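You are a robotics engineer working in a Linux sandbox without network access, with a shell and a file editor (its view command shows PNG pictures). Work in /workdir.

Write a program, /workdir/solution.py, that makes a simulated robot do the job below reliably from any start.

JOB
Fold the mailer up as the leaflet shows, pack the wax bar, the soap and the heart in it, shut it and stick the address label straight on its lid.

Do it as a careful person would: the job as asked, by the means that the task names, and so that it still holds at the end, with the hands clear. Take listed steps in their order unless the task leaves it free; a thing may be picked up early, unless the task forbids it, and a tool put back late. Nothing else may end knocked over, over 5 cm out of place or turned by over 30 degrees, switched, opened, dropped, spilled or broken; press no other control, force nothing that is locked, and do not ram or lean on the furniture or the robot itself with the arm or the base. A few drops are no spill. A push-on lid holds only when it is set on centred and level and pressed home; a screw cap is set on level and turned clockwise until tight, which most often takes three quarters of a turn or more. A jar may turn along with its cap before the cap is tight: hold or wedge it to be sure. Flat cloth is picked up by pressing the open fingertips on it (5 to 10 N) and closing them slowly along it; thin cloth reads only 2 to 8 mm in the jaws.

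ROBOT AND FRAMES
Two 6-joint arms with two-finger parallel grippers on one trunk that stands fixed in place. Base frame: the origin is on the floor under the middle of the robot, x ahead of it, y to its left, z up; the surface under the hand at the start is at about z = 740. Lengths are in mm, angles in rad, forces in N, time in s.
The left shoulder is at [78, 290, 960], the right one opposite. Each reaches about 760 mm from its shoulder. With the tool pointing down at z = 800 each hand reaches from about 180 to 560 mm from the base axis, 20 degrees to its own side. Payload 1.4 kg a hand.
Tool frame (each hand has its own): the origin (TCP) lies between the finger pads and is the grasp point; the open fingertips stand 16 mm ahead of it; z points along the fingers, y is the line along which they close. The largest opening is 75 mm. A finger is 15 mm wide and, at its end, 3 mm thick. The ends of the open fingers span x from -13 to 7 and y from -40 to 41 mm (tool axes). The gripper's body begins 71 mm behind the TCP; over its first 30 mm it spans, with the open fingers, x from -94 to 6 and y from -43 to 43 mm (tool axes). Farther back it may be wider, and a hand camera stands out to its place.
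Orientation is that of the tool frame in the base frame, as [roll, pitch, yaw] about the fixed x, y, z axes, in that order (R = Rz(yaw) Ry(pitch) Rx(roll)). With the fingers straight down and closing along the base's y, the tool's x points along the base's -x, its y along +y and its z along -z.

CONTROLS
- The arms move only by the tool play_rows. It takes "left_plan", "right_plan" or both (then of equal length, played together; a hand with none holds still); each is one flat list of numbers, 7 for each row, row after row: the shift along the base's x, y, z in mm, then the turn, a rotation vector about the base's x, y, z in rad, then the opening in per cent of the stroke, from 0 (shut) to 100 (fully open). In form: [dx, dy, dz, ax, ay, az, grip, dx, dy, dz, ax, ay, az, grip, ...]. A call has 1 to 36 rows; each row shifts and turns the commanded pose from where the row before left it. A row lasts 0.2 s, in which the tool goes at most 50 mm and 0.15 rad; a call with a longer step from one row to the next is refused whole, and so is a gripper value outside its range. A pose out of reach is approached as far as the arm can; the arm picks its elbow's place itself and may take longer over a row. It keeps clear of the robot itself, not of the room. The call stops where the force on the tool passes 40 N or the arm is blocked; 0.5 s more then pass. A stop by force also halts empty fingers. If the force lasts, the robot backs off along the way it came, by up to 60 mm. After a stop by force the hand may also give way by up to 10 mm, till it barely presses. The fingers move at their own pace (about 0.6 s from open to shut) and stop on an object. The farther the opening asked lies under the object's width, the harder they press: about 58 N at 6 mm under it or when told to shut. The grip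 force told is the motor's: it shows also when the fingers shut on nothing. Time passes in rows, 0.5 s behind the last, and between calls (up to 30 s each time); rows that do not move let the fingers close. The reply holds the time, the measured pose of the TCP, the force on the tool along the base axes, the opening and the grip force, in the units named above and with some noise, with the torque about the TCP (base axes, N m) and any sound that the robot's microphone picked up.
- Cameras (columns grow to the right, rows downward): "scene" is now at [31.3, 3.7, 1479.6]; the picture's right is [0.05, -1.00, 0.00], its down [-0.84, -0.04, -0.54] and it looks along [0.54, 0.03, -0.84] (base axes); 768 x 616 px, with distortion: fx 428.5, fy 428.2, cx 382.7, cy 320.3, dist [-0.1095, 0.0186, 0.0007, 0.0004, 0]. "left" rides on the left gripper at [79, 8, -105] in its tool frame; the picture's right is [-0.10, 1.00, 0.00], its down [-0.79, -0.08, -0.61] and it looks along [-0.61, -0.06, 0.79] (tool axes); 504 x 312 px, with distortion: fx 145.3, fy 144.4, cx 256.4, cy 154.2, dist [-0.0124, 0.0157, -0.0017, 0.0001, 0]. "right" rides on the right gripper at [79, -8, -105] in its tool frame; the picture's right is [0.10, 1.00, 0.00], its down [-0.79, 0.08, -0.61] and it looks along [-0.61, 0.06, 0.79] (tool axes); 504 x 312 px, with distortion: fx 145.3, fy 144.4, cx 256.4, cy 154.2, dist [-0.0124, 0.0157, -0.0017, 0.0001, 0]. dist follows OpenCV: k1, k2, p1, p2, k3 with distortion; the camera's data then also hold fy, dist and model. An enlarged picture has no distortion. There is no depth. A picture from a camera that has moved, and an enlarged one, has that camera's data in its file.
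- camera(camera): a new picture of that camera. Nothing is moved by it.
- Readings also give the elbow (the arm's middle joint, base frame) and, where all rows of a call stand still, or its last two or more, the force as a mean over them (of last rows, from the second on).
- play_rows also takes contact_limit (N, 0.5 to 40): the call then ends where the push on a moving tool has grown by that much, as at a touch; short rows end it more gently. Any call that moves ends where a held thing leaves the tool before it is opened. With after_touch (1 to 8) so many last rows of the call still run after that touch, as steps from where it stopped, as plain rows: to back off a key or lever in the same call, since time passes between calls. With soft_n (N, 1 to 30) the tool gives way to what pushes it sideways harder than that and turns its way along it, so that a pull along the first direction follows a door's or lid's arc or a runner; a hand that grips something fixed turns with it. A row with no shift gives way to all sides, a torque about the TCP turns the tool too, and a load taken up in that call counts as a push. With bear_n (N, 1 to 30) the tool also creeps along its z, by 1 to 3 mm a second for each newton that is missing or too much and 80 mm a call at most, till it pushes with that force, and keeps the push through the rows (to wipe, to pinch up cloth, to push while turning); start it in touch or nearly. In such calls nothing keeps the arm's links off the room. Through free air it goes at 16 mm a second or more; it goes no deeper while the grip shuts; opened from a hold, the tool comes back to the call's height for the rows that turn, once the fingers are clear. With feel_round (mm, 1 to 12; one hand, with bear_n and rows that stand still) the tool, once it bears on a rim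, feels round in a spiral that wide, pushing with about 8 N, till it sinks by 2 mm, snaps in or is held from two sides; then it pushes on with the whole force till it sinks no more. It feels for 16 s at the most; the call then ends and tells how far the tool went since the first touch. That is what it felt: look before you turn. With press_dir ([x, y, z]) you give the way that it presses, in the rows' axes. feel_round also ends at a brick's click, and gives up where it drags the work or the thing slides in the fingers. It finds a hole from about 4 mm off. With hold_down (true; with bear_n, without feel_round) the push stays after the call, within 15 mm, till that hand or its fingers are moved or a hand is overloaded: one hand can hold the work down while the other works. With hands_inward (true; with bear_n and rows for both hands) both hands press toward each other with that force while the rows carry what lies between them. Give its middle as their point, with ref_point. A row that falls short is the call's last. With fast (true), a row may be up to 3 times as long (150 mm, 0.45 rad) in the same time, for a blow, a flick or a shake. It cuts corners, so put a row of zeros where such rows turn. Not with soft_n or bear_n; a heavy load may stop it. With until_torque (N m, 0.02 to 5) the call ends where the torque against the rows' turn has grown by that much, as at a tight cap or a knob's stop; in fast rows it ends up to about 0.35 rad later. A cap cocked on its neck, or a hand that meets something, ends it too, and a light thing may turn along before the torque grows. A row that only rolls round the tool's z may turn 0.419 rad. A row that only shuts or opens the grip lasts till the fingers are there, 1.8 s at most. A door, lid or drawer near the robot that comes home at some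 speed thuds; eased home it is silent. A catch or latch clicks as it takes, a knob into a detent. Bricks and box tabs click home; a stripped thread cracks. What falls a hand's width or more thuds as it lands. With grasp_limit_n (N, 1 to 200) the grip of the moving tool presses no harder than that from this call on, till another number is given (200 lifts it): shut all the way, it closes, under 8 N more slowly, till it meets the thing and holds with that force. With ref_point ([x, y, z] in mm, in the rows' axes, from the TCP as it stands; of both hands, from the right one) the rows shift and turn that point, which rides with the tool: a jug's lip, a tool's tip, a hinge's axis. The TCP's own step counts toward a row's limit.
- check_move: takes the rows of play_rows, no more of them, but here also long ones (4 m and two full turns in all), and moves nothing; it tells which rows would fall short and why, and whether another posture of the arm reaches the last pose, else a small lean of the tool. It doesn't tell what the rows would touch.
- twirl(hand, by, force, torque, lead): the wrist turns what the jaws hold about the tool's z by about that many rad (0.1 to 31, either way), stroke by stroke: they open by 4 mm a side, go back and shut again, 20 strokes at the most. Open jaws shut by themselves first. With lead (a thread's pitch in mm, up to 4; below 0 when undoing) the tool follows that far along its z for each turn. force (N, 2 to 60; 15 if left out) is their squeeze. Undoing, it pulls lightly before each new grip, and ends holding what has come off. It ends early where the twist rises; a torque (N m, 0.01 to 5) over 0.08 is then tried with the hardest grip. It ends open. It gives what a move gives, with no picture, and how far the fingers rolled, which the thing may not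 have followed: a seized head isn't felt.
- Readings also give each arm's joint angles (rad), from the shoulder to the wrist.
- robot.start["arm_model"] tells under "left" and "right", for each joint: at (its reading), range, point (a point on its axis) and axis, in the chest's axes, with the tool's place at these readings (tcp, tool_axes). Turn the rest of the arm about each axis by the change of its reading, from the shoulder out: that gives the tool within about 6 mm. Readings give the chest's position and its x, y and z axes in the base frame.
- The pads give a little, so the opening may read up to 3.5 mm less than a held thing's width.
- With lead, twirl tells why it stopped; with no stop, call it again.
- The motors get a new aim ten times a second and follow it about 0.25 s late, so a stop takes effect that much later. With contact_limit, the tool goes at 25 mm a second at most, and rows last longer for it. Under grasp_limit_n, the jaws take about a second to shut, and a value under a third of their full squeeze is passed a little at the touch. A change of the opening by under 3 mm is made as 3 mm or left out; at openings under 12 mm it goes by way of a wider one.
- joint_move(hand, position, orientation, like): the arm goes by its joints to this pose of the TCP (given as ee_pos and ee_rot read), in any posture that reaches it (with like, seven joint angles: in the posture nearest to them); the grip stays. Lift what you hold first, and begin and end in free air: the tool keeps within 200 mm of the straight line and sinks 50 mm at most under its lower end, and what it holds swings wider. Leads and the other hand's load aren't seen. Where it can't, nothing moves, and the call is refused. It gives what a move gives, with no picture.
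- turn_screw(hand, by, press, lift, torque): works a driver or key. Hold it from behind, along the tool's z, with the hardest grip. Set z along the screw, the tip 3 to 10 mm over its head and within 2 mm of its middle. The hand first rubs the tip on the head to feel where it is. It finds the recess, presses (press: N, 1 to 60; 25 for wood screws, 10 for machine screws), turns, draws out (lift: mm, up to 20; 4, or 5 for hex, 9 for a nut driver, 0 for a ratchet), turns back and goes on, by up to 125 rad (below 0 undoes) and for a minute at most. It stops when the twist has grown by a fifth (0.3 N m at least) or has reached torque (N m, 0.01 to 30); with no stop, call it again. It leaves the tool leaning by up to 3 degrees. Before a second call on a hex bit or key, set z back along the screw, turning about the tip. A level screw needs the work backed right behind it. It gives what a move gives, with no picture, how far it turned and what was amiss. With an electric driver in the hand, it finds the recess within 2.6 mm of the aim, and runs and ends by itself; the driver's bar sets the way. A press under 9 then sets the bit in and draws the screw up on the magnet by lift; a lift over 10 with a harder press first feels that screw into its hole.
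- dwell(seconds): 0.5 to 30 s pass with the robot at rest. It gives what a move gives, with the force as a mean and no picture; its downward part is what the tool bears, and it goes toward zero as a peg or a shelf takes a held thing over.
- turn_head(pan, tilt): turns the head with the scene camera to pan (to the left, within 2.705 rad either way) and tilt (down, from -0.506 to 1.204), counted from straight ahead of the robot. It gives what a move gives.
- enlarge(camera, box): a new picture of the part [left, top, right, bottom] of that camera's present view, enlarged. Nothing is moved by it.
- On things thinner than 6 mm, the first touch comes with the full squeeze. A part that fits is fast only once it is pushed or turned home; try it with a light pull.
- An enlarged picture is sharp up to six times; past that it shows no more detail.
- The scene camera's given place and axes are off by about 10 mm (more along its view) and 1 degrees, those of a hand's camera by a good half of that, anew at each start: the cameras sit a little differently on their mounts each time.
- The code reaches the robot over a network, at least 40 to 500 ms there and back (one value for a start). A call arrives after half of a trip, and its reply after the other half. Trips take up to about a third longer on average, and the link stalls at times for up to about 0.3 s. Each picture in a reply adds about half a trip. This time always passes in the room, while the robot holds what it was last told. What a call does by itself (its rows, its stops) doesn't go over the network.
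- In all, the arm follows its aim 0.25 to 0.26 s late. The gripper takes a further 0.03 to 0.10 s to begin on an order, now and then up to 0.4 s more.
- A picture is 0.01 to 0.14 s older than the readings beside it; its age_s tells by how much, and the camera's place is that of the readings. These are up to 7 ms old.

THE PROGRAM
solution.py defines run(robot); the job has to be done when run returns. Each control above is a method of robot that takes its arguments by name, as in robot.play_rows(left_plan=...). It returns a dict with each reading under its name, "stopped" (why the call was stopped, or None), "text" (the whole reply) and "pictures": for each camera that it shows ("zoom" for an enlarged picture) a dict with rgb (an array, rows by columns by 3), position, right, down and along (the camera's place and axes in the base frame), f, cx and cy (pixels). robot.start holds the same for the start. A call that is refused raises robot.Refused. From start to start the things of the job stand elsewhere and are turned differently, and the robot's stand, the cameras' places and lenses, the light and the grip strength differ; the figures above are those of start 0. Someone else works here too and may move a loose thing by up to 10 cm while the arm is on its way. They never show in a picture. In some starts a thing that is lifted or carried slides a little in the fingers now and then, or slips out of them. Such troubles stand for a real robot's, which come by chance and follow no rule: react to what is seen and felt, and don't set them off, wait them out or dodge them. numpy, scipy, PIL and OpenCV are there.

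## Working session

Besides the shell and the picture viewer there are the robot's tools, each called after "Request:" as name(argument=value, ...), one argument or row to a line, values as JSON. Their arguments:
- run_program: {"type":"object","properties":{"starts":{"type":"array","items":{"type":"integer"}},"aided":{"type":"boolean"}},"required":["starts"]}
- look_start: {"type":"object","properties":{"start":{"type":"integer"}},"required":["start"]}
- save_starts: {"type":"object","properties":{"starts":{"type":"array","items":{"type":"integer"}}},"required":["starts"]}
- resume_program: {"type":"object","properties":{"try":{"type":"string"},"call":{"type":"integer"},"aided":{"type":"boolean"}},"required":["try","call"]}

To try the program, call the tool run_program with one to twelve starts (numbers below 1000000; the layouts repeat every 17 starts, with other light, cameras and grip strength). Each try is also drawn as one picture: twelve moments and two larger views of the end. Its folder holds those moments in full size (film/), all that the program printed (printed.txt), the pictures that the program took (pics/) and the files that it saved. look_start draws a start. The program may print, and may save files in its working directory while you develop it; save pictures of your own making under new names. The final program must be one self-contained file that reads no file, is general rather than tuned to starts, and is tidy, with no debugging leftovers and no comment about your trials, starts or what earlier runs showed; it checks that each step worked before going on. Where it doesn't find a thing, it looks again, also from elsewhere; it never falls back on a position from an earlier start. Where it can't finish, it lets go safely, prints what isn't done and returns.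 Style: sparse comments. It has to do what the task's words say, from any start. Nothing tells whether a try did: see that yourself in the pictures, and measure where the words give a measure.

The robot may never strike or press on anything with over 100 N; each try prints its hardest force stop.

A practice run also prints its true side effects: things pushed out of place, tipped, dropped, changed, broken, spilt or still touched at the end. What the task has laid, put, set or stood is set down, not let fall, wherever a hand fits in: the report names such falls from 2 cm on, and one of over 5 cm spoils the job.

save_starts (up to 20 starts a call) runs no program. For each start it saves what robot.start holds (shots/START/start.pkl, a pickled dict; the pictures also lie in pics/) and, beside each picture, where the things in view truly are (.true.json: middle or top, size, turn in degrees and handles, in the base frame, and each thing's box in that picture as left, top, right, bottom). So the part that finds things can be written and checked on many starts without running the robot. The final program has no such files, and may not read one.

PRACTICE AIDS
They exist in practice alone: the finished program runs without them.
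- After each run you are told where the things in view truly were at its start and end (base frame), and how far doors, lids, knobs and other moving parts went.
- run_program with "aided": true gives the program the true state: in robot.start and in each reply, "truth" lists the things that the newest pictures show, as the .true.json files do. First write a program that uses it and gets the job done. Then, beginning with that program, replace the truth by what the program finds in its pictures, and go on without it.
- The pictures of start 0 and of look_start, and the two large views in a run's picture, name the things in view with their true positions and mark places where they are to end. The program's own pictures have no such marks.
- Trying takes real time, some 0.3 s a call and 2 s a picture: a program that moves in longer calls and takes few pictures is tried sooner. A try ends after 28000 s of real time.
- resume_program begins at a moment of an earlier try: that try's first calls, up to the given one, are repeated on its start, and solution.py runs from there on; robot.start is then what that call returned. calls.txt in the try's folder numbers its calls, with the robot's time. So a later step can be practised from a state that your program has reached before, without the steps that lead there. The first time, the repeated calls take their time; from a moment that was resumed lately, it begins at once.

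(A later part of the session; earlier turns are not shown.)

```bash
cd /workdir && cat src/fold.py src/shut.py src/model.py
```

```text
GRIP = 15


def raise_back(b):
    """Rolls a finger under the end of the tuck, lifts the lid on it and pushes the back wall over."""
    rig = b.rig

    def roll(p, lean, force=(0, 0, 0), lean_x=0):
        return b.way(p, (lean_x, lean, 180), force, off=(0, -2, 0))

    def lifted(angle, lean, y=293, push=3, lean_x=0):
        p = b.on("tuck", (-30, y, 0), {"back": angle, "lid": angle, "tuck": angle / 4})[0]
        inward = unit(vec(-30, 59, 0) - p)
        return roll(p, lean, push * inward + 0.1 * angle * np.cross(inward, X), lean_x)

    def at(angle, force=0.0):
        return b.push("back", {"back": angle}, (-30, 104, -1.5), (0, max(135 - angle, 5), 180), force)

    b.press(R, (-25, -25, 2), (-1, -48, 179), 15)
    if b.mailer.angle["back"] < 25:
        b.go(L, roll((-30, 303, 45), -20))
        rig.move({L: [roll((-30, 302, 15), -20), roll((-30, 301, 0), -20), roll((-30, 301, 0), -20, (0, 0, -2))]}, 8)
        rig.move({L: [roll((-30, 294, 0), lean, force) for lean, force in ((-20, (0, -1, -2)), (-20, (0, -4, -2)), (-20, (0, -3, -0.5)), (-5, (0, -3, -0.5)))]
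                     + [lifted(0.5, 5), lifted(1.5, 20), lifted(2.5, 56), lifted(4, 62, 275, 1)]}, 4)
        rig.move({L: [lifted(8, 62, 275, 0, -20), b.way((-30, 255, 80), (-33, 65, 183))]}, 8); Q(b, 'under', (0, 90, 10), [L])
        if b.look(("back", 0, 40), ("lid", 0, 30), ("tuck", 0, 20))["back"] < 6:
            b.leave(L)
            return b.leave(R)
        rig.move({L: [b.way((-30, y, z), lean) for y, z, lean in ((226, 91, (-32, 72, 185)), (181, 87, (-28, 72, 185)), (135, 87, (-24, 71, 180)),
                                                                  (102, 80, (-15, 57, 180)), (73, 68, (-10, 45, 180)))]}, 10)
    else:
        b.go(L, Way(backed(at(b.mailer.angle["back"] - 20).t, 50), 0))
    rig.move({R: Way(force=-20 * Z)})
    rig.move({L: [at(a, 2) for a in (85, 100, 112, 125)] + [at(138, 12)]}, 12)
    rig.heard(rig.robot.dwell(seconds=4)); Q(b, 'over', (0, 50, 40), [L])
    rig.move({L: [at(a) for a in (130, 115, 100, 85)] + [b.way((-30, 120, 50), (-10, 55, 180)), b.way((-30, 200, 120), (-10, 45, 180))]}, 14)
    b.mailer = b.mailer.bent({"back": 78, "lid": 0, "tuck": 0})
    b.leave(R)


def raise_front(b):
    rig, a = b.rig, b.mailer.angle
    grab = b.push("tuck", {}, (-30, 275, CARD / 2), (-25, 90 - a["back"] - a["lid"] - a["tuck"], 180), gap=50)
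    b.go(L, Way(backed(grab.t, 50), 50))
    rig.move({L: grab}, 15)
    rig.grip(L, 0, grasp_limit_n=GRIP)
    level_again = b.carry(L, level(425, 45, -25), about(PANELS["back"].crease, -24))
    low = (0, -54, 180)
    b.go(R, b.way((-35, -140, 40), low))
    rig.move({R: [b.way((-35, -135, 7), low), b.way((-35, -102, 5), low)]}, 12)
    rig.move({L: level_again}, 10)
    b.leave(L, 50, 10, gap=40)
    b.press(L, (-30, 13, 2), (-22, 3, 180), 22, 16)
    b.look(('front', 5, 35), ('back', 65, 85)); checkpoint('held',[b],rig.robot)
    over_front(b)


def over_front(b):
    rig = b.rig

    def at(angle, force=0):
        return b.push("front", {"front": angle}, (-35, -103, -1.5), (0, -np.interp(angle, (30, 70, 90, 110, 130), (56, 36, 28, 36, 50)), 180), force)

    rig.move({R: [at(20, 4), at(45, 5)]}, 8)
    b.fold(R, [at(a, np.interp(a, (65, 100, 130, 140), (5.5, 3.3, 3.3, 9))) for a in range(50, 141, 10)]); S(b, 'over')
    rig.move({R: [at(a) for a in (130, 110, 90, 65)] + [b.way((-35, -140, 75), (0, -45, 180))]}, 14)
    b.leave(L)
    b.park()
    b.look(("front", 0, 120), ("back", 55, 95))


def hold_front(b, x=-58, lean=-40):
    """Pinches the front wall with the hand that doesn't work on this side, and stands the wall up."""
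    rig, hand, angle = b.rig, b.holder, b.mailer.angle["front"]
    grab = b.push("front", {}, (x, -96, CARD / 2), (lean, 0, 180), gap=36)
    grab.t = pose(grab.t[:3, 3], about(b.mailer.crease("front"), angle - 90)[:3, :3] @ grab.t[:3, :3])
    b.go(hand, Way(backed(grab.t, 25, 35), 36))
    rig.move({hand: grab}, 12)
    rig.grip(hand, 0, grasp_limit_n=GRIP)
    if rig.width(hand) < 1:
        raise GiveUp("the front wall is not in the fingers")
    if angle < 86:
        rig.move({hand: about(b.mailer.crease("front"), 87 - angle) @ grab.t})
        b.mailer.angle["front"] = 87


def fold_ears(b):
    rig, hand = b.rig, b.worker
    ears = {"front ear": ((137, -92, -2), {0: (35, -18, -6), 40: (41, -22, -12), 80: (52, -7, -11), 120: (46, 5, -10), 160: (36, 10, -10)}),
            "back ear": ((140, 85, -2), {0: (55, 10, -70), 30: (55, 5, -70), 60: (60, -6, -68), 75: (57, -16, -45), 90: (54, -12, -15),
                                         120: (43, -20, -10), 160: (39, -25, -18)})}
    for ear, (p, leans) in ears.items():
        def at(angle, force=0.0):
            return b.push(ear, {ear: angle}, p, curve(angle, leans), force)

        before = at(-22)
        b.go(hand, Way(backed(before.t, 45, 15), 0))
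        rig.move({hand: [before, at(0, 1)]}, 12)
        b.fold(hand, [at(a, curve(a, {75: 2.0, 100: 1.2})) for a in (*range(15, 151, 15), 160)]); S(b, ear)
        rig.move({hand: [at(a) for a in (150, 125, 100)] + [shifted(backed(at(85).t, 20), 50 * Z)]}, 14); S(b, 'rest')
        b.mailer.angle[b.name(ear)] = 98
    b.park(hand)
    b.look(("back", 60, 95), ("front ear", 0, 140), ("back ear", 0, 140))


def side_way(b, outer, over, force=0.0):
    """The inner finger on the side flap, with the outer wall at one angle and the inner wall turned on from it by another."""
    total = outer + over
    gap = curve(total, {70: 0, 110: 60, 180: 60, 225: 44, 250: 28})
    lean = curve(total, {30: 50, 70: 40, 100: 30, 180: 20, 225: 10, 250: 3})
    top = min(0.7 * over, 90)
    return b.push("inner", {"outer": outer, "top": top, "inner": over - top}, (208, -35, -1.5), (lean, curve(total, {60: 0, 120: -10}), -90), force,
                  gap=gap, off=(0, gap / 2, 0))


def raise_side(b):
    """Raises the outer side wall and breaks the creases at its top."""
    rig, hand = b.rig, b.worker
    held = rig.way[b.holder].t
    rig.move({b.holder: shifted(pose(held[:3, 3], turn(b.mailer.place[:3, 1], -6 * b.side) @ held[:3, :3]), 22 * Z)}, 10)
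    low = (49, 0, -90)
    b.go(hand, b.way((255, -38, 40), low))
    rig.move({hand: [b.way((246, -38, 8), low), b.way((212, -38, 7), low)]}, 12); Q(b, 'under')
    rig.move({b.holder: [held, Way(force=-12 * Z)]}, 8); Q(b, 'down')
    b.fold(hand, [side_way(b, a, 10, 1.5) for a in range(10, 91, 16)] + [side_way(b, 90, a, 3) for a in range(25, 101, 15)], 2)
    Q(b, 'up')
    back = [side_way(b, *a) for a in ((90, 80), (80, 55), (60, 35), (35, 25))]
    rig.move({hand: back + [shifted(back[-1].t, 60 * Z)]}, 14); Q(b, 'rest')


def press_ears(b):
    """Bears on both ears of the other side and draws them together, which stands the front and back walls upright."""
    rig, hand = b.rig, b.holder

    def at(z, gap, force=0):
        return b.way((-76, 2, z), (-50, 0, 180), (0, 0, -force), gap)

    b.go(hand, at(85, 72))
    rig.move({hand: [at(66, 72), at(56, 72, 5)] + [at(56 - 2 * k, 72 - 10 * k, 6) for k in (1, 2, 3, 4, 4, 4)]}, 8); P(b, 'ears')
    rig.move({hand: [at(50, 32), at(72, 32), at(72, 74), at(72, 74)]}, 8); P(b, 'rest')
    rig.move({hand: [at(56, 74), at(52, 74, 10)] + [at(50, gap, 10) for gap in (66, 58, 50, 44, 44, 44)]}, 8); P(b, 'ears')


def roll_side(b):
    """Holds the outer wall shut with one finger, rolls the inner wall over with the other and squeezes the two together."""
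    rig, hand, a = b.rig, b.worker, b.mailer.angle

    def cup(outer, over, force=(0, 0, 0)):
        top = min(0.65 * over, 90)
        angles = {"outer": outer, "top": top, "inner": over - top}
        inner = b.on("inner", (207, -35, 0), angles)[0]
        outer = b.on("outer", (98.25 + curve(over, {50: 54, 90: 42, 135: 28, 160: 22}), -35, 0), angles)[0]
        dx, _, dz = outer - inner
        return b.way((inner + outer) / 2, (math.degrees(math.atan2(-dz, dx)), -10, -90), force, math.hypot(dx, dz))

    def astride(gap, z, lean=0):
        return b.way((98.5 + (62 - z) * max(-lean, 0) * DEG - max(gap, 9) / 2, -35, z), (lean, -10, -90), (-1, 0, 0), gap)

    outer, over = a[b.name("outer")], a[b.name("top")] + a[b.name("inner")]
    first = cup(85, min(over, 60))
    before = about(b.mailer.crease(b.name("outer")), outer - 95) @ first.t
    before = pose(before[:3, 3], first.t[:3, :3])
    b.go(hand, Way(backed(before, 25, 30), 70))
    rig.move({hand: [before, first, cup(90, 65, (-2, 0, -1))]}, 10); Q(b, 'cup')
    b.fold(hand, [cup(90, a, (-2, 0, -3)) for a in range(80, 129, 16)], 0); Q(b, 'over')
    rig.move({hand: [astride(44, 26, 12), astride(40, 12), astride(40, 11, -11), astride(31, 11, -11)]}, 5, grasp_limit_n=25); Q(b, 'low')
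    for attempt in range(3):
        rig.move({hand: [astride(22, 11, -9), astride(12, 11.5, -5), astride(0, 12, -1), astride(0, 12, 2), astride(0, 12, 2), astride(0, 12, 0)]}, 2); Q(b, 'shut')
        rig.move({hand: [astride(0, 12)] * 3}); Q(b, 'shut')
        if rig.width(hand) < 11:
            break
    rig.move({hand: Way(force=-22 * Z)}); rig.heard(rig.robot.dwell(seconds=3)); Q(b, 'down')
    rig.move({hand: Way()})


def seat_side(b):
    """Lets go of the side wall and presses on its top till the tabs click."""
    rig, hand = b.rig, b.worker
    wall = apply(inv(b.mailer.place), rig.tip(hand))[0] * b.side
    lean = (-4, -14, 0)
    rig.move({hand: [Way(gap=26), Way(gap=26), b.way((wall, -35, 82), (0, -10, -90), gap=26), b.way((wall, -35, 82), lean)]}, 12); Q(b, 'up')
    rig.move({hand: [b.way((wall, -20, z), lean, (0, 0, -f)) for z, f in ((76, 0), (67, 0), (65, 5))]}, 8); Q(b, 'on')
    for f in (10, 18, 26):
        rig.move({hand: Way(force=-f * Z)}); Q(b, 'f%d' % f)
    S(b, 'top', (90 * b.side, 0, 40), 150)
    b.leave(hand); Q(b, 'off')
    b.mailer = b.mailer.bent({b.name(n): 90 for n in ("outer", "top", "inner", "front ear", "back ear")})


def fold_tuck(b):
    rig, hand, a = b.rig, b.worker, b.mailer.angle
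    flat = inv(b.mailer.bent({"back": 90, "lid": 0, "tuck": 0}).poses()["tuck"]) @ b.way((50, 59, 211), (50, 0, 0)).t

    def at(tuck, lid=0.0):
        return b.mailer.bent({"tuck": tuck, "lid": a["lid"] + lid}).poses()["tuck"] @ flat

    b.go(hand, Way(backed(at(a["tuck"]), 30, 15), 40))
    rig.move({hand: at(a["tuck"])}, 12)
    rig.grip(hand, 0, grasp_limit_n=25); Q(b, 'pinch', (0, 40, 190))
    rig.move({hand: [at(tuck, -tuck / 12) for tuck in np.linspace(a["tuck"], 93, 8)]}, 10)
    rig.heard(rig.robot.dwell(seconds=3)); Q(b, 'over', (0, 40, 190)); S(b, 'over', (0, 20, 130))
    rig.move({hand: [at(75, -3), at(50)]}, 12); Q(b, 'back', (0, 40, 190))
    b.leave(hand, 35, 15, gap=40)
    a["tuck"] = 45


def fold_wing(b, most=158):
    rig, hand = b.rig, b.worker

    def at(angle, force=0.0):
        return b.push("wing", {"wing": angle}, (133, 184, -2), (57, curve(angle, {-25: 8, 0: 12, 30: 10, 120: -20, 155: -38}), 0), force)

    before = at(-25)
    b.go(hand, Way(backed(before.t, 45, 15), 0))
    rig.move({hand: [before, at(0, 1.5)]}, 12)
    b.fold(hand, [at(a, curve(a, {75: 3.4, 100: 1.9})) for a in (*range(15, most - 7, 15), most)]); S(b, 'wing', (0, 20, 130))
    rig.move({hand: [at(a) for a in (most - 12, 120, 95)] + [backed(at(80).t, 30, 10)]}, 14); Q(b, 'rest', (87 * b.side, 30, 130))
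    b.mailer.angle[b.name("wing")] = 90


def shut_lid(b):
    """Takes the corner of lid and tuck between the fingers and leads it down until the tuck is behind the front wall."""
    rig, hand = b.rig, b.worker

    def corner(lid, tuck, on_lid, on_tuck, force=0.0):
        angles = {"lid": lid, "tuck": tuck}
        rear, normal = b.on("lid", (10, 236.9 - on_lid, 0), angles)
        front = b.on("tuck", (10, 236.9 + on_tuck, 0), angles)[0]
        gap = np.linalg.norm(rear - front)
        way = b.way((rear + front) / 2, (22, 0, 0), force * (normal + np.cross(X, normal)), gap)
        _, dy, dz = rear - front
        way.t = pose(way.t[:3, 3], turn(b.mailer.place[:3, 0], math.degrees(math.atan2(dz, dy))) @ way.t[:3, :3])
        way.angles = angles
        return way

    def pressing(lid, force):
        return b.push("lid", {"lid": lid, "tuck": 100}, (10, 205, 0), (22, -20, 0), force, gap=62, off=(0, -31, 0))

    lid = b.mailer.angle["lid"]
    first = corner(lid, 112, 22, 40)
    steps = [b.push("tuck", {"tuck": a}, (10, 277, -1), (26, 4, 0), f, gap=60, off=(0, 30, 0)) for a, f in ((30, 0), (55, 1), (80, 2), (100, 2.5))]
    b.go(hand, Way(backed(steps[0].t, 10, 10), 60))
    rig.move({hand: steps}, 8)
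    rig.move({hand: [Way(first.t, first.gap, -2.5 * Z)]}, 8); Q(b, 'corner', (0, 40, 180))
    table = {0: (112, 22, 40), 30: (113, 30, 36), 55: (117, 34, 33), 70: (115, 34, 25)}
    b.fold(hand, [corner(a, *curve(a, table), 2.3) for a in (*np.linspace(lid, 60, 7)[1:], 66, 70)], 0)
    rig.move({hand: [pressing(a, f) for a, f in ((70, 2.5), (70, 2.5), (80, 3.5), (90, 4))]}, 6); Q(b, 'down', (0, -50, 60))
    for f in (8, 14):
        rig.move({hand: Way(force=-f * Z)}); Q(b, 'f', (0, -50, 60))
    rig.heard(rig.robot.dwell(seconds=3))
    b.leave(hand); Q(b, 'off', (0, -50, 60))
    b.mailer = b.mailer.bent({'lid': 91, 'tuck': 89})


class Panel:
    """A stiff piece of the mailer, with its crease, in the flat blank's coordinates."""

    def __init__(self, parent, hinge, out, corners):
        self.parent = parent
        c = vec(*corners)
        self.corners = c if cv2.contourArea(np.float32(c), True) > 0 else c[::-1]
        # The crease's frame: x runs out along the flat panel, y along the crease, z up.
        self.crease = pose((*hinge, CARD / 2), frame(Z, np.cross(Z, (*out, 0))))
        side = np.roll(self.corners, -1, 0) - self.corners
        self.normals = side[:, ::-1] * (1, -1) / np.linalg.norm(side, axis=1, keepdims=True)
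        self.offsets = (self.normals * self.corners).sum(1)
        lo, hi = self.corners.min(0), self.corners.max(0)
        grid = np.mgrid[lo[0] + 3:hi[0]:8, lo[1] + 3:hi[1]:8].reshape(2, -1).T
        dots = np.concatenate([self.corners, along_polygon(self.corners, 5, 0)[0], grid[self.beyond(grid) < 0]])
        self.dots = np.column_stack([dots, np.full(len(dots), CARD / 2)])
        self.rim, along = along_polygon(self.corners, 4.0, 1.5)
        self.rim_along = np.column_stack([along, np.zeros(len(along))])
        self.face = grid[self.beyond(grid) < -4][::3]

    def beyond(self, p):
        return (p[..., :2] @ self.normals.T - self.offsets).max(-1)


def make_panels():
    def both(half):
        return flat_outline(vec(*half))

    panels = {"floor": Panel(None, (0, 0), (1, 0), both([(98.25, -59), (98.25, 59)])),
              "front": Panel("floor", (0, -59), (0, -1), both([(94.8, -121.3), (94.8, -59)])),
              "back": Panel("floor", (0, 59), (0, 1), both([(94.8, 59), (94.8, 122)])),
              "lid": Panel("back", (0, 122), (0, 1), both([(87.05, 122), (87.05, 236.9)])),
              "tuck": Panel("lid", (0, 236.9), (0, 1), both([(82.5, 236.9), (82.2, 272), (80.2, 281), (75, 288), (68, 292), (59, 293.5)]))}
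    ear = vec((94.8, 63), (146.5, 63), (149.5, 66), (149.5, 104), (124, 117.5), (94.8, 119.5))
    wing = vec((87.05, 124), (97, 126.6), (106.5, 131), (115, 138), (123, 146), (132.2, 158.6), (141, 173.8), (141, 211), (87.05, 230))
    for hand in HANDS:
        s = -SIDE[hand]
        for name, parent, x, y, corners in (
                ("front ear", "front", 94.8, -91, ear * (1, -1)), ("back ear", "back", 94.8, 91, ear), ("wing", "lid", 87.05, 192, wing),
                ("outer", "floor", 98.25, 0, [(98.25, -60.1), (161.3, -60.1), (161.3, 60.1), (98.25, 60.1)]),
                ("top", hand + " outer", 161.3, 0, [(161.3, -56), (168.1, -55.7), (168.1, 55.7), (161.3, 56)]),
                ("inner", hand + " top", 168.1, 0, [(168.1, -55.7), (229, -53), (229, 53), (168.1, 55.7)])):
            panels[hand + " " + name] = Panel(parent, (s * x, y), (s, 0), vec(*corners) * (s, 1))
    return panels


PANELS = make_panels()


class Mailer:
    """Where the mailer lies and how far each crease is folded, in degrees."""

    def __init__(self, place, angles=None):
        self.place = place
        self.angle = dict.fromkeys(PANELS, 0.0) | (angles or {})

    def bent(self, angles):
        return Mailer(self.place, self.angle | angles)

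    def poses(self):
        out = {None: self.place}
        for name, p in PANELS.items():
            out[name] = out[p.parent] @ p.crease @ pose((0, 0, 0), turn(Y, -self.angle[name])) @ inv(p.crease)
        return out

    def crease(self, name):
        return self.poses()[PANELS[name].parent] @ PANELS[name].crease

    def dots(self, names=PANELS):
        poses = self.poses()
        return np.concatenate([apply(poses[n], PANELS[n].dots) for n in names])


def hull(points):
    """Planes that bound the points: the hull's faces, and more that cut its sharp corners."""
    ways = vec(*[unit(d) for d in np.mgrid[-1:2, -1:2, -1:2].reshape(3, -1).T if d.any()])
    planes = np.concatenate([spatial.ConvexHull(points).equations, np.column_stack([ways, -(points @ ways.T).max(0)])])
    return np.unique(planes.round(4), axis=0)


def brick(xs, ys, zs):
    return vec(*[(x, y, z) for x in xs for y in ys for z in zs])


FINGER_CUTS = [brick((6, x), (0, y), (z,)) for x, y, z in ((-5, 2, 0), (-31, 5.5, -25), (-64, 15, -50), (-94, 24, -60), (-94, 24, -72))]
FINGER = [np.concatenate(pair) for pair in zip(FINGER_CUTS, FINGER_CUTS[1:])]
BODY = [brick((-94, 6), (-45, 45), (-72, -97)), brick((61, 97), (-26, 26), (-102, -140)), brick((0, 70), (-14, 14), (-105, -135))]
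FINGER_HULLS, BODY_HULLS = [hull(p) for p in FINGER], [hull(p) for p in BODY]


def to_segment(points, a, b):
    s = np.clip((points - a) @ (b - a) / ((b - a) @ (b - a)), 0, 1)
    return np.linalg.norm(points - a - s[:, None] * (b - a), axis=1)


class Shape:
    """The room that one arm takes up with its fingertips at t."""

    def __init__(self, arm, t, gap=0.0):
        q, self.room = arm.joints(t)
        self.t, self.gap = t, gap
        p = apply(t @ inv(chain(arm.hand, q)[0] @ TIP), chain(arm.hand, q)[1])
        self.links = [(apply(t, (-44, 0, -110)), p[4], 33), (p[4], p[3], 43), (p[3], p[2], 45), (p[2], p[1], 50)]

    def distance(self, points, fingers=True):
        """How far each point is from the arm."""
        v = apply(inv(self.t), points)
        d = [(v @ h[:, :3].T + h[:, 3]).max(1) for h in BODY_HULLS]
        if fingers:
            v[:, 1] = np.abs(v[:, 1]) - self.gap / 2
            d += [(v @ h[:, :3].T + h[:, 3]).max(1) for h in FINGER_HULLS]
        return np.min(d + [to_segment(points, a, b) - r for a, b, r in self.links], 0)

    def parts(self):
        fingers = [(p + (0, self.gap / 2, 0)) * (1, s, 1) for p in FINGER for s in (1, -1)]
        return [(apply(self.t, p), 0) for p in fingers + BODY] + [(vec(a, b), r) for a, b, r in self.links]

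    def balls(self):
        finger = np.concatenate(FINGER_CUTS) + (0, self.gap / 2, 0)
        corners = apply(self.t, np.concatenate([finger, finger * (1, -1, 1), brick((-94, -44, 6), (-45, 0, 45), (-72, -97)), BODY[1]]))
        balls = [(*(a + (b - a) * s), r) for a, b, r in self.links for s in np.linspace(0, 1, 5)]
        return np.concatenate([np.column_stack([corners, np.zeros(len(corners))]), balls])

    def apart(self, other):
        return min((a.distance(b[:, :3]) - b[:, 3]).min() for a, b in ((self, other.balls()), (other, self.balls())))

    def off_table(self):
        b = np.delete(self.balls(), np.r_[0:8, 20:28], 0)
        return (b[:, 2] - b[:, 3]).min() - TABLE

    def off_trunk(self):
        b = self.balls()[:-7]
        return (np.linalg.norm(np.maximum(np.abs(b[:, :3] - (0, 0, 800)) - (165, 500, 50), 0), axis=1) - b[:, 3]).min()


def hand_pose(p, lean_x, lean_y, spin):
    """Fingertips at p, the camera toward the bearing spin, and the wrist then leaned toward x and y, in degrees."""
    return pose(p, rot(vec(-lean_y, lean_x, 0) * DEG) @ turn(Z, spin + 180) @ DOWN)
```

```bash
cd /workdir && cat src/goods.py src/label.py src/track.py
```

```text
HEART = vec(*[(25.5 * math.sin(t) ** 3, 4 + 1.59 * np.dot((13, -5, -2, -1), np.cos(t * np.arange(1, 5)))) for t in np.linspace(0, 2 * math.pi, 32)])
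GOODS = {"wax bar": flat_outline(vec((45, -20.5), (45, 20.5))), "soap": flat_outline(vec((34, -23.5), (34, 23.5))), "heart": HEART}
# Where the jaws take each thing: their middle in its frame, the bearing across them, and the width between them.
GRASPS = {"wax bar": [(0, 0, 0, 41)], "soap": [(0, 0, 0, 47)], "heart": [(0, 9, 90, 51), (-6.5, 3.3, 46, 45), (6.5, 3.3, -46, 45)]}
THICK = 16.0


def colours(view):
    """Masks of each thing's colour, of its paper band and of the bare table, told apart by how they differ from the table."""
    r, g, b = np.log(np.moveaxis(cv2.GaussianBlur(view.rgb, (3, 3), 0), -1, 0) + 8.0)
    u, v = (d - np.median(d[view.wood] if view.wood.any() else d) for d in (r - g, b - g))
    own = {"wax bar": (v > 0.5) & (v + 2 * u > 0.45) & (u < 0.2), "soap": (u < -0.04) & (u > -0.35) & (v < -0.13), "heart": u > 0.4}
    return own, (v > 0.2) & (np.abs(u + 0.2) < 0.2), (np.abs(u) < 0.1) & (np.abs(v) < 0.13) | view.teal


def find_good(view, hidden, name, near, reach, edge):
    """The thing's place within reach of the point near on the level where it lies, or None."""
    own, paper, bare = colours(view)
    vote = np.where(own[name], 1.0, np.where(bare | np.any(list(own.values()), 0), -1.0, 0.3 * paper)) * (1 - hidden)
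    cell, k = 1.5, 46

    def ground(image, middle, n):
        grid = middle + cell * np.moveaxis(np.mgrid[-n:n + 1, -n:n + 1, :1], 0, -1)[:, :, 0]
        return grid, view.sample(image, view.project(grid))

    grid, seen = ground(own[name] * (1 - hidden), near + THICK / 2 * Z, int(reach / cell))
    seen = cv2.GaussianBlur(np.float32(seen * (grid[..., 0] > edge)), (0, 0), 15)
    middle = grid[np.unravel_index(seen.argmax(), seen.shape)]
    grid, seen = ground(vote, middle, k + 26)
    ray = middle - view.pose[:3, 3]
    best = (0, None)
    for yaw in range(0, 360 if name == "heart" else 180, 3):
        shape = np.zeros((2 * k + 1,) * 2, np.uint8)
        for z in np.linspace(-0.45, 0.45, 4) * THICK:
            outline = GOODS[name] @ turn(Z, yaw)[:2, :2].T + z * ray[:2] / ray[2]
            cv2.fillPoly(shape, [np.int32((outline / cell + k)[:, ::-1] * 16)], 1, shift=4)
        score = cv2.matchTemplate(seen, np.float32(shape), cv2.TM_CCORR)
        i, j = np.unravel_index(score.argmax(), score.shape)
        best = max(best, (score[i, j], level(*grid[i + k, j + k, :2], yaw, near[2])), key=lambda b: b[0])
    share = best[0] * cell ** 2 / cv2.contourArea(np.float32(GOODS[name]))
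    log('good', name, share, best[1] is not None and (best[1][:2, 3], round(yaw_of(best[1]))))
    return best[1] if share > 0.42 else None


def see_goods(b, names):
    """Finds the things on the table, where need be with the left hand's camera."""
    rig, middle = b.rig, vec(b.edge + 250, 290, TABLE)
    view = rig.close_up(middle, 380)
    hidden = arm_mask(view, shapes_now(rig)); keep(view.rgb)
    found = {n: find_good(view, hidden, n, middle, 310, b.edge - 30) for n in names}
    for x, y, spin in ((400, 300, 180), (380, 120, 200), (300, 420, 160), (420, -60, 160)):
        missing = [n for n in names if found[n] is None]
        if missing:
            b.go(L, Way(hand_pose((x, y, TABLE + 230), -10, 0, spin), 75))
            view = rig.hand_view(L)
            hidden = arm_mask(view, shapes_now(rig))
            found |= {n: find_good(view, hidden, n, vec(x + 60, y, TABLE), 260, b.edge - 30) for n in missing}
    for n in names:
        if found[n] is None:
            raise GiveUp(f"the {n} is not to be seen")
    return found


def grasp_pose(grip, lean, tilt=0):
    """The hand at a level frame whose y runs from jaw to jaw, leaning toward its camera."""
    return grip @ hand_pose((-lean / 11, 0, 6 + abs(tilt) / 3), lean, tilt, 0)


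def leeway(b, t):
    shapes = [Shape(b.rig.arm[L], shifted(t, up * Z), 70) for up in (0, 50)]
    return min(min(100 * s.room - 12, s.off_trunk() - 12, s.off_table() - 5) for s in shapes)


def grasps(b, name, place, others, leans):
    """The ways in which the left hand can take the thing, the best first: its grip in the thing's frame, width, lean and tilt."""
    ways = []
    for (x, y, bearing, width), flip, lean, tilt in itertools.product(GRASPS[name], (0, 180), leans, (0, -8, 8)):
        grip = level(x, y, bearing + flip, 0)
        room = leeway(b, grasp_pose(place @ grip, lean, tilt))
        jaws = apply(place @ grip, [(0, s * (width / 2 + 12), 0) for s in (1, -1)])
        free = min([np.linalg.norm(apply(p, np.column_stack([GOODS[n], 0 * GOODS[n][:, 0]]))[:, None] - jaws, axis=-1).min() for n, p in others.items()] + [20])
        if room > 0:
            ways.append((min(room, 12) + free - abs(tilt) - abs(lean - 15) / 5, (grip, width, lean, tilt)))
    return [way for _, way in sorted(ways, key=lambda w: -w[0])]


def pick(b, name, place, grip, width, lean, tilt):
    """Takes the thing and lifts it a little. Tells whether it is in the jaws."""
    rig, gap = b.rig, min(width + 24, 72)
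    b.go(L, Way(backed(grasp_pose(place @ grip, lean, tilt), 25, 35), gap))
    view = rig.hand_view(L, [130, 50, 380, 205]); keep(view.rgb)
    seen = find_good(view, arm_mask(view, shapes_now(rig)[:1]), name, place[:3, 3], 50, b.edge - 30)
    if seen is None:
        return False
    if name != "heart" and seen[:3, 0] @ place[:3, 0] < 0:
        seen = seen @ level(0, 0, 180, 0)
    if np.linalg.norm(seen[:3, 3] - place[:3, 3]) > 25 or abs(wrap(yaw_of(seen) - yaw_of(place))) > 20:
        return False
    low = grasp_pose(seen @ grip, lean, tilt)
    rig.move({L: [shifted(low, 25 * Z), low]}, 10)
    rig.settle(L, low[:3, 3], 1.5, tries=2)
    rig.grip(L, 0, grasp_limit_n=GRIP)
    if abs(rig.width(L) - width) < 7 and rig.move({L: shifted(low, 30 * Z)}, 10, holding=True) and abs(rig.width(L) - width) < 7:
        return True
    log('pick failed', rig.width(L))
    b.leave(L, 15, 50, gap)
    return False


def set_down(b, t, width):
    rig = b.rig
    rig.move({L: [shifted(t, 6 * Z), shifted(t, -0.5 * Z)]}, 6)
    rig.move({L: [Way(gap=width + 7)] * 3})


def in_the_way(p):
    return p[1] < 325 or p[1] < 440 and 250 < p[0] < 520


def park_good(b, name, found):
    """Puts the thing down where the folding leaves it alone and the hand can take it again for packing."""
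    rig, place, others = b.rig, found[name], {n: p for n, p in found.items() if n != name}
    spots = [vec(x, y, TABLE) for x, y in ((560, 450), (565, 350), (470, 462), (370, 462), (270, 455), (620, 400), (232, 350))]
    spots = [p for p in spots if p[0] > b.edge + 45 and all(np.linalg.norm(p - o[:3, 3]) > 88 for o in others.values())]
    for way, spot, swing in itertools.product(grasps(b, name, place, others, (-25, -10, 5, 15, 25, 35)), spots, (0, -40, 40, -80, 80)):
        goal = level(*spot[:2], math.degrees(math.atan2(300 - spot[1], 60 - spot[0])) + swing)
        there = grasp_pose(goal, *way[2:])
        if min(leeway(b, there), leeway(b, grasp_pose(goal, PACK_LEAN))) > 4:
            break
    else:
        raise GiveUp(f"the {name} is out of reach")
    log('park', name, way[1:], spot, swing)
    if pick(b, name, place, *way):
        if rig.travel({L: [shifted(rig.way[L].t, 12 * Z), shifted(there, 42 * Z)]}, holding=True):
            set_down(b, there, way[1])
        b.leave(L, 15, 50, way[1] + 16)
    b.park(L)


def clear_goods(b):
    for _ in range(8):
        found = see_goods(b, GOODS)
        left = [n for n, p in found.items() if in_the_way(p[:3, 3])]
        if not left:
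            return
        park_good(b, max(left, key=lambda n: found[n][1, 3]), found)
    raise GiveUp("the goods can't be moved out of the way")


PACK_LEAN = 36


def packed(b):
    """The things whose colour shows on the mailer's floor, with their places in it."""
    view = b.rig.close_up(apply(b.mailer.place, (0, 0, 20)), 330); keep(view.rgb)
    own, grid = colours(view)[0], np.mgrid[-86:87:2, -56:57:2, 14:15].reshape(3, -1).T
    uv = view.project(apply(b.mailer.place, grid))
    seen = {n: grid[view.sample(own[n], uv) > 0.5] for n in GOODS}
    log('packed', {n: (len(p), p.mean(0)[:2] if len(p) else 0) for n, p in seen.items()})
    return {n: p.mean(0) for n, p in seen.items() if len(p) > 70}


def pack_good(b, name, x, found):
    rig, others = b.rig, {n: p for n, p in found.items() if n != name}
    ways = [way for way in grasps(b, name, found[name], others, (PACK_LEAN,)) if way[3] == 0]
    if not ways:
        return park_good(b, name, found)

    def inside(x, up=0.0, back=0.0):
        return backed(grasp_pose(b.mailer.place @ level(x, 4, -90, CARD + up), PACK_LEAN, -x / 6), back)

    width = ways[0][1]
    if pick(b, name, found[name], *ways[0]):
        if b.go(L, Way(inside(x / 2, 35, 95), 0), 50) and rig.move({L: [inside(x, 35, 20), inside(x, 22)]}, 15, holding=True):
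            set_down(b, inside(x), width); S(b, name, rad=150)
            rig.move({L: inside(x, 24)}, 10)
            if name == "soap":
                rig.move({L: [Way(inside(-2, 24), 0)] * 4 + [inside(-2)] + [Way(gap=g) for g in range(8, 67, 8)] + [Way(gap=66)] * 2}, 10)
                rig.move({L: [Way(gap=56), inside(-2, 24)]}, 10); S(b, 'spread', rad=150)
            rig.move({L: [inside(0, 35, 20), inside(0, 35, 95)]}, 20)
    b.park(L)


def pack(b):
    """Sets the wax bar and the soap down side by side, parts them with the jaws and sets the heart between them."""
    for _ in range(10):
        b.look()
        inside = packed(b)
        left = [n for n in GOODS if n not in inside]
        if not left:
            return
        pack_good(b, left[0], {"wax bar": -35, "soap": 33, "heart": -2}[left[0]], see_goods(b, left))
    raise GiveUp("the goods don't stay in the mailer")


LABEL = flat_outline(vec((32, -42), (32, 42)))
FEEDER_TOP = 815.0


def whiteness(view, blot):
    return cv2.morphologyEx(view.rgb.min(2), cv2.MORPH_CLOSE, np.ones((blot, blot), np.uint8)).astype(np.float32)


def search_label(view, hidden, middle, reach, yaws):
    """Where on the level of middle a white label stands out most from the ground round it, and by how much."""
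    cell, k = 2.5, 29
    n = int(reach / cell) + k
    grid = middle + cell * np.moveaxis(np.mgrid[-n:n + 1, -n:n + 1, :1], 0, -1)[:, :, 0]
    uv = view.project(grid)
    white = np.log(view.sample(whiteness(view, 3), uv, 90) + 15)
    white[view.sample(hidden, uv) > 0.5] = np.log(90)
    best = (-1e9, None)
    for yaw in yaws:
        inner, outer = (cv2.fillPoly(np.zeros((2 * k + 1,) * 2, np.uint8), [np.int32((p @ turn(Z, yaw)[:2, :2].T / cell + k)[:, ::-1] * 16)], 1, shift=4)
                        for p in (LABEL, LABEL + 12 * np.sign(LABEL)))
        outer[inner > 0] = 0
        score = cv2.matchTemplate(white.astype(np.float32), np.float32(inner / inner.sum() - outer / outer.sum()), cv2.TM_CCORR)
        i, j = np.unravel_index(score.argmax(), score.shape)
        best = max(best, (score[i, j], pose(grid[i + k, j + k], turn(Z, yaw))), key=lambda b: b[0])
    return best[1], best[0]


def fit_label(view, hidden, place, spread, reaches=(14, 8, 4, 2, 2)):
    """Fits the label's pose, free to change by about spread (mm and degrees); gives it with the share of its rim that fits."""
    rim, along = (np.column_stack([p, np.zeros(len(p))]) for p in along_polygon(LABEL, 2.0))
    scale = view.f[0] / np.linalg.norm(place[:3, 3] - view.pose[:3, 3])
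    white, x = whiteness(view, int(3 * scale) | 1), np.zeros(6)

    def model(x):
        return place @ nudge(x * spread * np.repeat((1, DEG), 3))

    for reach in scale * vec(*reaches) / 1.5:
        uv = view.project(apply(model(x), rim))
        normal = view.project(apply(model(x), rim + np.cross(along, Z))) - uv
        side = view.project(apply(model(x), rim + along)) - uv
        across = side[:, ::-1] * (1, -1) / (np.linalg.norm(side, axis=1, keepdims=True) + 1e-9)
        normal = across * np.sign((across * normal).sum(1, keepdims=True))
        s = np.arange(-reach - 2, reach + 2.01, 0.25)
        line = ndimage.gaussian_filter1d(view.sample(white, uv[:, None] + s[None, :, None] * normal[:, None]), 2, axis=1)
        drop = (line[:, :-16] - line[:, 16:]) * np.minimum(line[:, :-16] / np.percentile(line, 85), 1) ** 3
        uv = uv + s[8 + drop.argmax(1), None] * normal
        free = view.inside(uv, 4) & (view.sample(hidden, uv) < 0.5)
        ok = free & (drop.max(1) > 0.2 * np.percentile(line, 85))

        def error(x):
            return np.concatenate([((view.project(apply(model(x), rim)) - uv) * normal).sum(1) * ok, 0.3 * x])

        fit = optimize.least_squares(error, x, loss="cauchy", f_scale=max(reach / 4, 0.7), max_nfev=15)
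        x = fit.x
    return model(x), (ok & (np.abs(fit.fun[:-6]) < max(1.2, 0.7 * scale))).sum() / max(free.sum(), 50)


def find_label(rig):
    view = rig.close_up(vec(450, -420, FEEDER_TOP), 300)
    hidden = arm_mask(view, shapes_now(rig))
    place, contrast = search_label(view, hidden, vec(450, -420, FEEDER_TOP), 230, range(-180, 0, 4))
    view = rig.close_up(place[:3, 3], 110)
    place, share = fit_label(view, arm_mask(view, shapes_now(rig)), place, vec(10, 10, 0, 0, 0, 10))
    log('label', place[:3, 3], yaw_of(place), contrast, share)
    return place


def label_pinch(slant, roll, pitch=45, depth=14):
    """The hand's pose in the label's frame when it holds the label's near end."""
    return pose((0, depth - 42, 0), turn(X, -pitch) @ frame(turn(Z, slant) @ Y, roll * Z))


def take_label(b):
    rig, arm = b.rig, b.rig.arm[R]
    place = find_label(rig)

    def merit(choice):
        shapes = [Shape(arm, backed(place @ label_pinch(*choice), back), 34) for back in (0, 50)]
        return min(min(s.room * 100, s.off_trunk(), 25) for s in shapes) - 0.2 * abs(choice[0])

    choice = max(((slant, roll) for slant in range(-30, 31, 5) for roll in (1, -1)), key=merit); log(choice, merit(choice))
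    b.go(R, Way(backed(place @ label_pinch(*choice), 45, 10), 34))
    view = rig.hand_view(R, [150, 60, 360, 190]); keep(view.rgb)
    place, share = fit_label(view, arm_mask(view, shapes_now(rig)[1:]), place, vec(10, 10, 3, 0, 0, 5))
    log('label', place[:3, 3], yaw_of(place), share)
    pinch = place @ label_pinch(*choice)
    rig.move({R: [backed(pinch, 25), pinch]}, 6)
    rig.settle(R, pinch[:3, 3])
    low = rig.way[R].t
    rig.move({R: [Way(shifted(low, 12 * s * Z), 34 * (1 - s)) for s in (0.2, 0.4, 0.6, 0.8, 1, 1, 1)]}, grasp_limit_n=GRIP)
    rig.move({R: [shifted(low, 30 * Z), shifted(low, 90 * Z)]}, 6); LS(b, place, 'up', False)
    return inv(label_pinch(*choice, 0, 9))


def stick_label(b, held):
    rig = b.rig
    goal = b.mailer.place @ pose((20, 0, 64))

    def hanging(up, pitch=32):
        return goal @ pose((0, 42, up), turn(X, -pitch)) @ pose((0, -42, 0)) @ inv(held)

    def lying(up=0.0, back=0.0):
        return goal @ pose((0, -16 - back, up), turn(X, -28)) @ pose((0, 16, 0)) @ inv(held)

    def finger(x, y, up=0.0, force=0.0):
        return Way(goal @ hand_pose((x, y, up), -30, 8, 170), 0, -force * Z)

    b.go(R, Way(hanging(50), 0), 85)
    rig.move({R: hanging(20)}, 10)
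    view = rig.close_up(goal[:3, 3] + 30 * Z, 130)
    seen, share = fit_label(view, arm_mask(view, shapes_now(rig)), rig.at(R) @ held, vec(5, 5, 1, 4, 1, 5)); keep(view.rgb)
    log('in hand', share, (inv(rig.at(R) @ held) @ seen)[:3, 3], rotvec((inv(rig.at(R) @ held) @ seen)[:3, :3]) / DEG)
    held = inv(rig.at(R)) @ seen
    rig.move({R: [hanging(8), hanging(0)]}, 4)
    rig.move({R: lying(1)}, 4); LS(b, goal, 'lying', False)
    b.go(L, Way(backed(finger(0, 22).t, 20, 30), 0))
    rig.move({L: [finger(0, 22, 6), finger(0, 22), finger(0, 22, 0, 7)]}, 6)
    end = rig.way[R].t
    rig.move({R: [Way(end @ pose((0, 6 * np.sign(end[2, 1]), 0)), 14)] * 3})
    rig.move({R: [shifted(rig.way[R].t, -back * goal[:3, 1] + up * Z) for back, up in ((25, 0), (50, 30))]}, 4); LS(b, goal, 'off', False)
    b.park(R)
    rig.move({L: [finger(0, 22), finger(0, 22, 8)]}, 8)
    for x, y in ((0, -10), (0, -34), (-22, -34), (-22, 0), (-22, 34), (0, 34), (22, 34), (22, 0), (22, -34)):
        rig.move({L: [finger(x, y, 8), finger(x, y), finger(x, y, 0, 6), finger(x, y), finger(x, y, 8)]}, 12)
    b.leave(L); b.park(L); S(b, 'end', rad=150)


SIDES = max(len(p.corners) for p in PANELS.values())
NORMALS = vec(*[np.resize(p.normals, (SIDES, 2)) for p in PANELS.values()])
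OFFSETS = vec(*[np.resize(p.offsets, SIDES) for p in PANELS.values()])


def family(name):
    return [name] + [n for child, p in PANELS.items() if p.parent == name for n in family(child)]


def face_seen(poses, eye, rays):
    """For each ray, the number of the panel whose coloured face it meets first; -1 for a cut edge or none."""
    back = vec(*[inv(poses[n]) for n in PANELS])
    o, d = back[:, :3, :3] @ eye + back[:, :3, 3], rays @ back[:, :3, :3].transpose(0, 2, 1)
    depths = []
    for z in (CARD * (o[:, 2] > CARD / 2), CARD * (o[:, 2] <= CARD / 2)):
        s = (z - o[:, 2])[:, None] / (d[..., 2] + 1e-12)
        p = o[:, None, :2] + s[..., None] * d[..., :2]
        inside = ((p @ NORMALS.transpose(0, 2, 1)) < OFFSETS[:, None] + 0.01).all(-1) & (s > 0)
        depths.append(np.where(inside, s, np.inf))
    depths = np.concatenate(depths + [np.full((1, len(rays)), 1e9)])
    first = depths.argmin(0)
    return np.where(first < len(PANELS), first, -1)


class Edges:
    """The places in a view where the mailer's colour should end at the given panels' rims, as the model has it."""

    def __init__(self, view, mailer, names, hidden):
        poses, eye, order = mailer.poses(), view.pose[:3, 3], list(PANELS)
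        local, owner, uv, normal, faces = [], [], [], [], []
        for n in names:
            p, t = PANELS[n], poses[n]
            for z in (0, CARD):
                rim = np.column_stack([p.rim, np.full(len(p.rim), z)])
                a, b = view.project(apply(t, [rim, rim + p.rim_along]))
                local.append(rim)
                uv.append(a)
                normal.append((b - a)[:, ::-1] * (1, -1))
                owner += [order.index(n)] * len(rim)
            faces.append(apply(t, np.column_stack([p.face, np.full(len(p.face), CARD / 2)])))
        local, owner, uv, normal = np.concatenate(local), np.array(owner), np.concatenate(uv), np.concatenate(normal)
        normal /= np.linalg.norm(normal, axis=1, keepdims=True) + 1e-9
        faces = view.project(np.concatenate(faces))
        probes = np.concatenate([uv + k * normal for k in (-2, -0.4, 0.4, 2)] + [faces])
        teal = face_seen(poses, eye, view.rays(probes)) >= 0
        free = view.inside(probes, 4) & (view.sample(hidden, probes) < 0.5)
        n = 4 * len(uv)
        a, b, c, d = teal[:n].reshape(4, -1)
        ok = (a == b) & (b != c) & (c == d) & free[:n].reshape(4, -1).all(0)
        normal[c] *= -1
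        self.view, self.local, self.owner, self.uv, self.normal = view, local[ok], owner[ok], uv[ok], normal[ok]
        self.faces = faces[teal[n:] & free[n:]]

    def tealness(self, uv):
        return np.clip((self.view.sample(self.view.hue, uv) - 0.03) / 0.09, 0, 1) if len(uv) else np.zeros(0)

    def evidence(self):
        return np.max([self.tealness(self.uv + (k - 2) * self.normal) * (1 - self.tealness(self.uv + (k + 2) * self.normal))
                       for k in (-2, 0, 2)], 0)

    def score(self):
        return (self.evidence() - 0.35).sum() - (1 - self.tealness(self.faces)).sum()

    def snap(self, reach):
        """Moves each place to the nearest end of the colour; tells which were found."""
        if not len(self.uv):
            return np.zeros(0, bool)
        s = np.arange(-reach - 3, reach + 3.01, 0.5)
        line = self.uv[:, None] + s[None, :, None] * self.normal[:, None]
        tint, teal = ndimage.gaussian_filter1d(self.view.sample(self.view.tint, line), 1.2, axis=1), self.tealness(line)
        drop = (tint[:, 5:-7] - tint[:, 7:-5]) * teal[:, 2:-10] * (1 - teal[:, 10:-2])
        k = (drop * (1 - 0.5 * np.abs(s[6:-6]) / reach)).argmax(1)
        i = np.arange(len(k))
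        self.uv = self.uv + s[k + 6, None] * self.normal
        return (teal[i, k + 2] > 0.6) & (teal[i, k + 10] < 0.5) & (drop[i, k] > 2)

    def points(self, poses):
        t = vec(*[poses[n] for n in PANELS])[self.owner]
        return (t[:, :3, :3] @ self.local[..., None])[..., 0] + t[:, :3, 3]

    def miss(self, poses):
        return ((self.view.project(self.points(poses)) - self.uv) * self.normal).sum(1)


def arm_mask(view, shapes):
    mask = np.zeros((view.h, view.w), np.uint8)
    for shape in shapes:
        for part, radius in shape.parts():
            depth = apply(inv(view.pose), part)[:, 2].min()
            if depth > 20:
                outline = cv2.convexHull(np.int32(np.clip(view.project(part), -20000, 20000)))
                cv2.fillConvexPoly(mask, outline, 1)
                cv2.polylines(mask, [outline], True, 1, int(min(2 * (radius + 3) * view.f[0] / depth, 900)) + 1)
    return mask.astype(np.float32)


def scan_crease(view, hidden, mailer, names, angles, unsure=()):
    """The best fitting angle, the same for each of the named creases."""
    parts = [n for n in family(names[0]) if not any(n in family(u) for u in unsure if u in family(names[0]))]

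    def score(a):
        return Edges(view, mailer.bent(dict.fromkeys(names, a)), parts, hidden).score()

    return mailer.bent(dict.fromkeys(names, float(max(np.arange(angles[0], angles[1] + 1, 2), key=score))))


def search_mailer(view, hidden, mailer, reach=112):
    """Where the mailer's outline fits best, far round its last place."""
    teal = cv2.blur(np.clip((view.hue - 0.03) / 0.09, 0, 1), (5, 5))
    shifts = np.mgrid[-reach:reach + 1:7, -reach:reach + 1:7, :1].reshape(3, -1).T
    best = (-1, mailer)
    for yaw in range(-30, 31, 5):
        turned = Mailer(mailer.place @ level(0, 0, yaw, 0), mailer.angle)
        e = Edges(view, turned, PANELS, 0 * hidden)
        uv, normal = view.project(e.points(turned.poses())[::3] + shifts[:, None]), 8 * e.normal[::3]
        score = (view.sample(teal, uv - normal) - view.sample(teal, uv + normal)).sum(1)
        best = max(best, (score.max(), Mailer(shifted(turned.place, shifts[score.argmax()]), mailer.angle)), key=lambda b: b[0])
    return best[1]


def fit_mailer(views, mailer, free, reaches=(8, 5, 3, 2), stay=1.0):
    """Fits the mailer's place and the named creases to the views; gives it with the share of its edges that fit."""
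    start, x = mailer, np.zeros(3 + len(free))

    def model(x):
        return Mailer(start.place @ level(*x[:3], 0), start.angle | {n: start.angle[n] + a for n, a in zip(free, x[3:])})

    for reach in reaches:
        edges = [Edges(v, model(x), PANELS, hidden) for v, hidden in views]
        found = np.concatenate([e.snap(reach) for e in edges])

        def error(x):
            poses = model(x).poses()
            return np.concatenate([e.miss(poses) for e in edges]) * found

        r = error(x)
        jac = np.column_stack([(error(x + 0.05 * d) - r) / 0.05 for d in np.eye(len(x))])
        prior, dx = np.diag(np.concatenate([np.full(3, 0.02 * stay), np.full(len(free), 0.05)])), 0 * x
        for _ in range(8):
            w = 1 / (1 + ((r + jac @ dx) / (0.3 * reach)) ** 2)
            dx = -np.linalg.solve(jac.T @ (jac * w[:, None]) + prior, jac.T @ (r * w) + prior @ x)
        x = x + dx
    return model(x), (found & (np.abs(r + jac @ dx) < 1.5)).sum() / max(len(found), 50)
```

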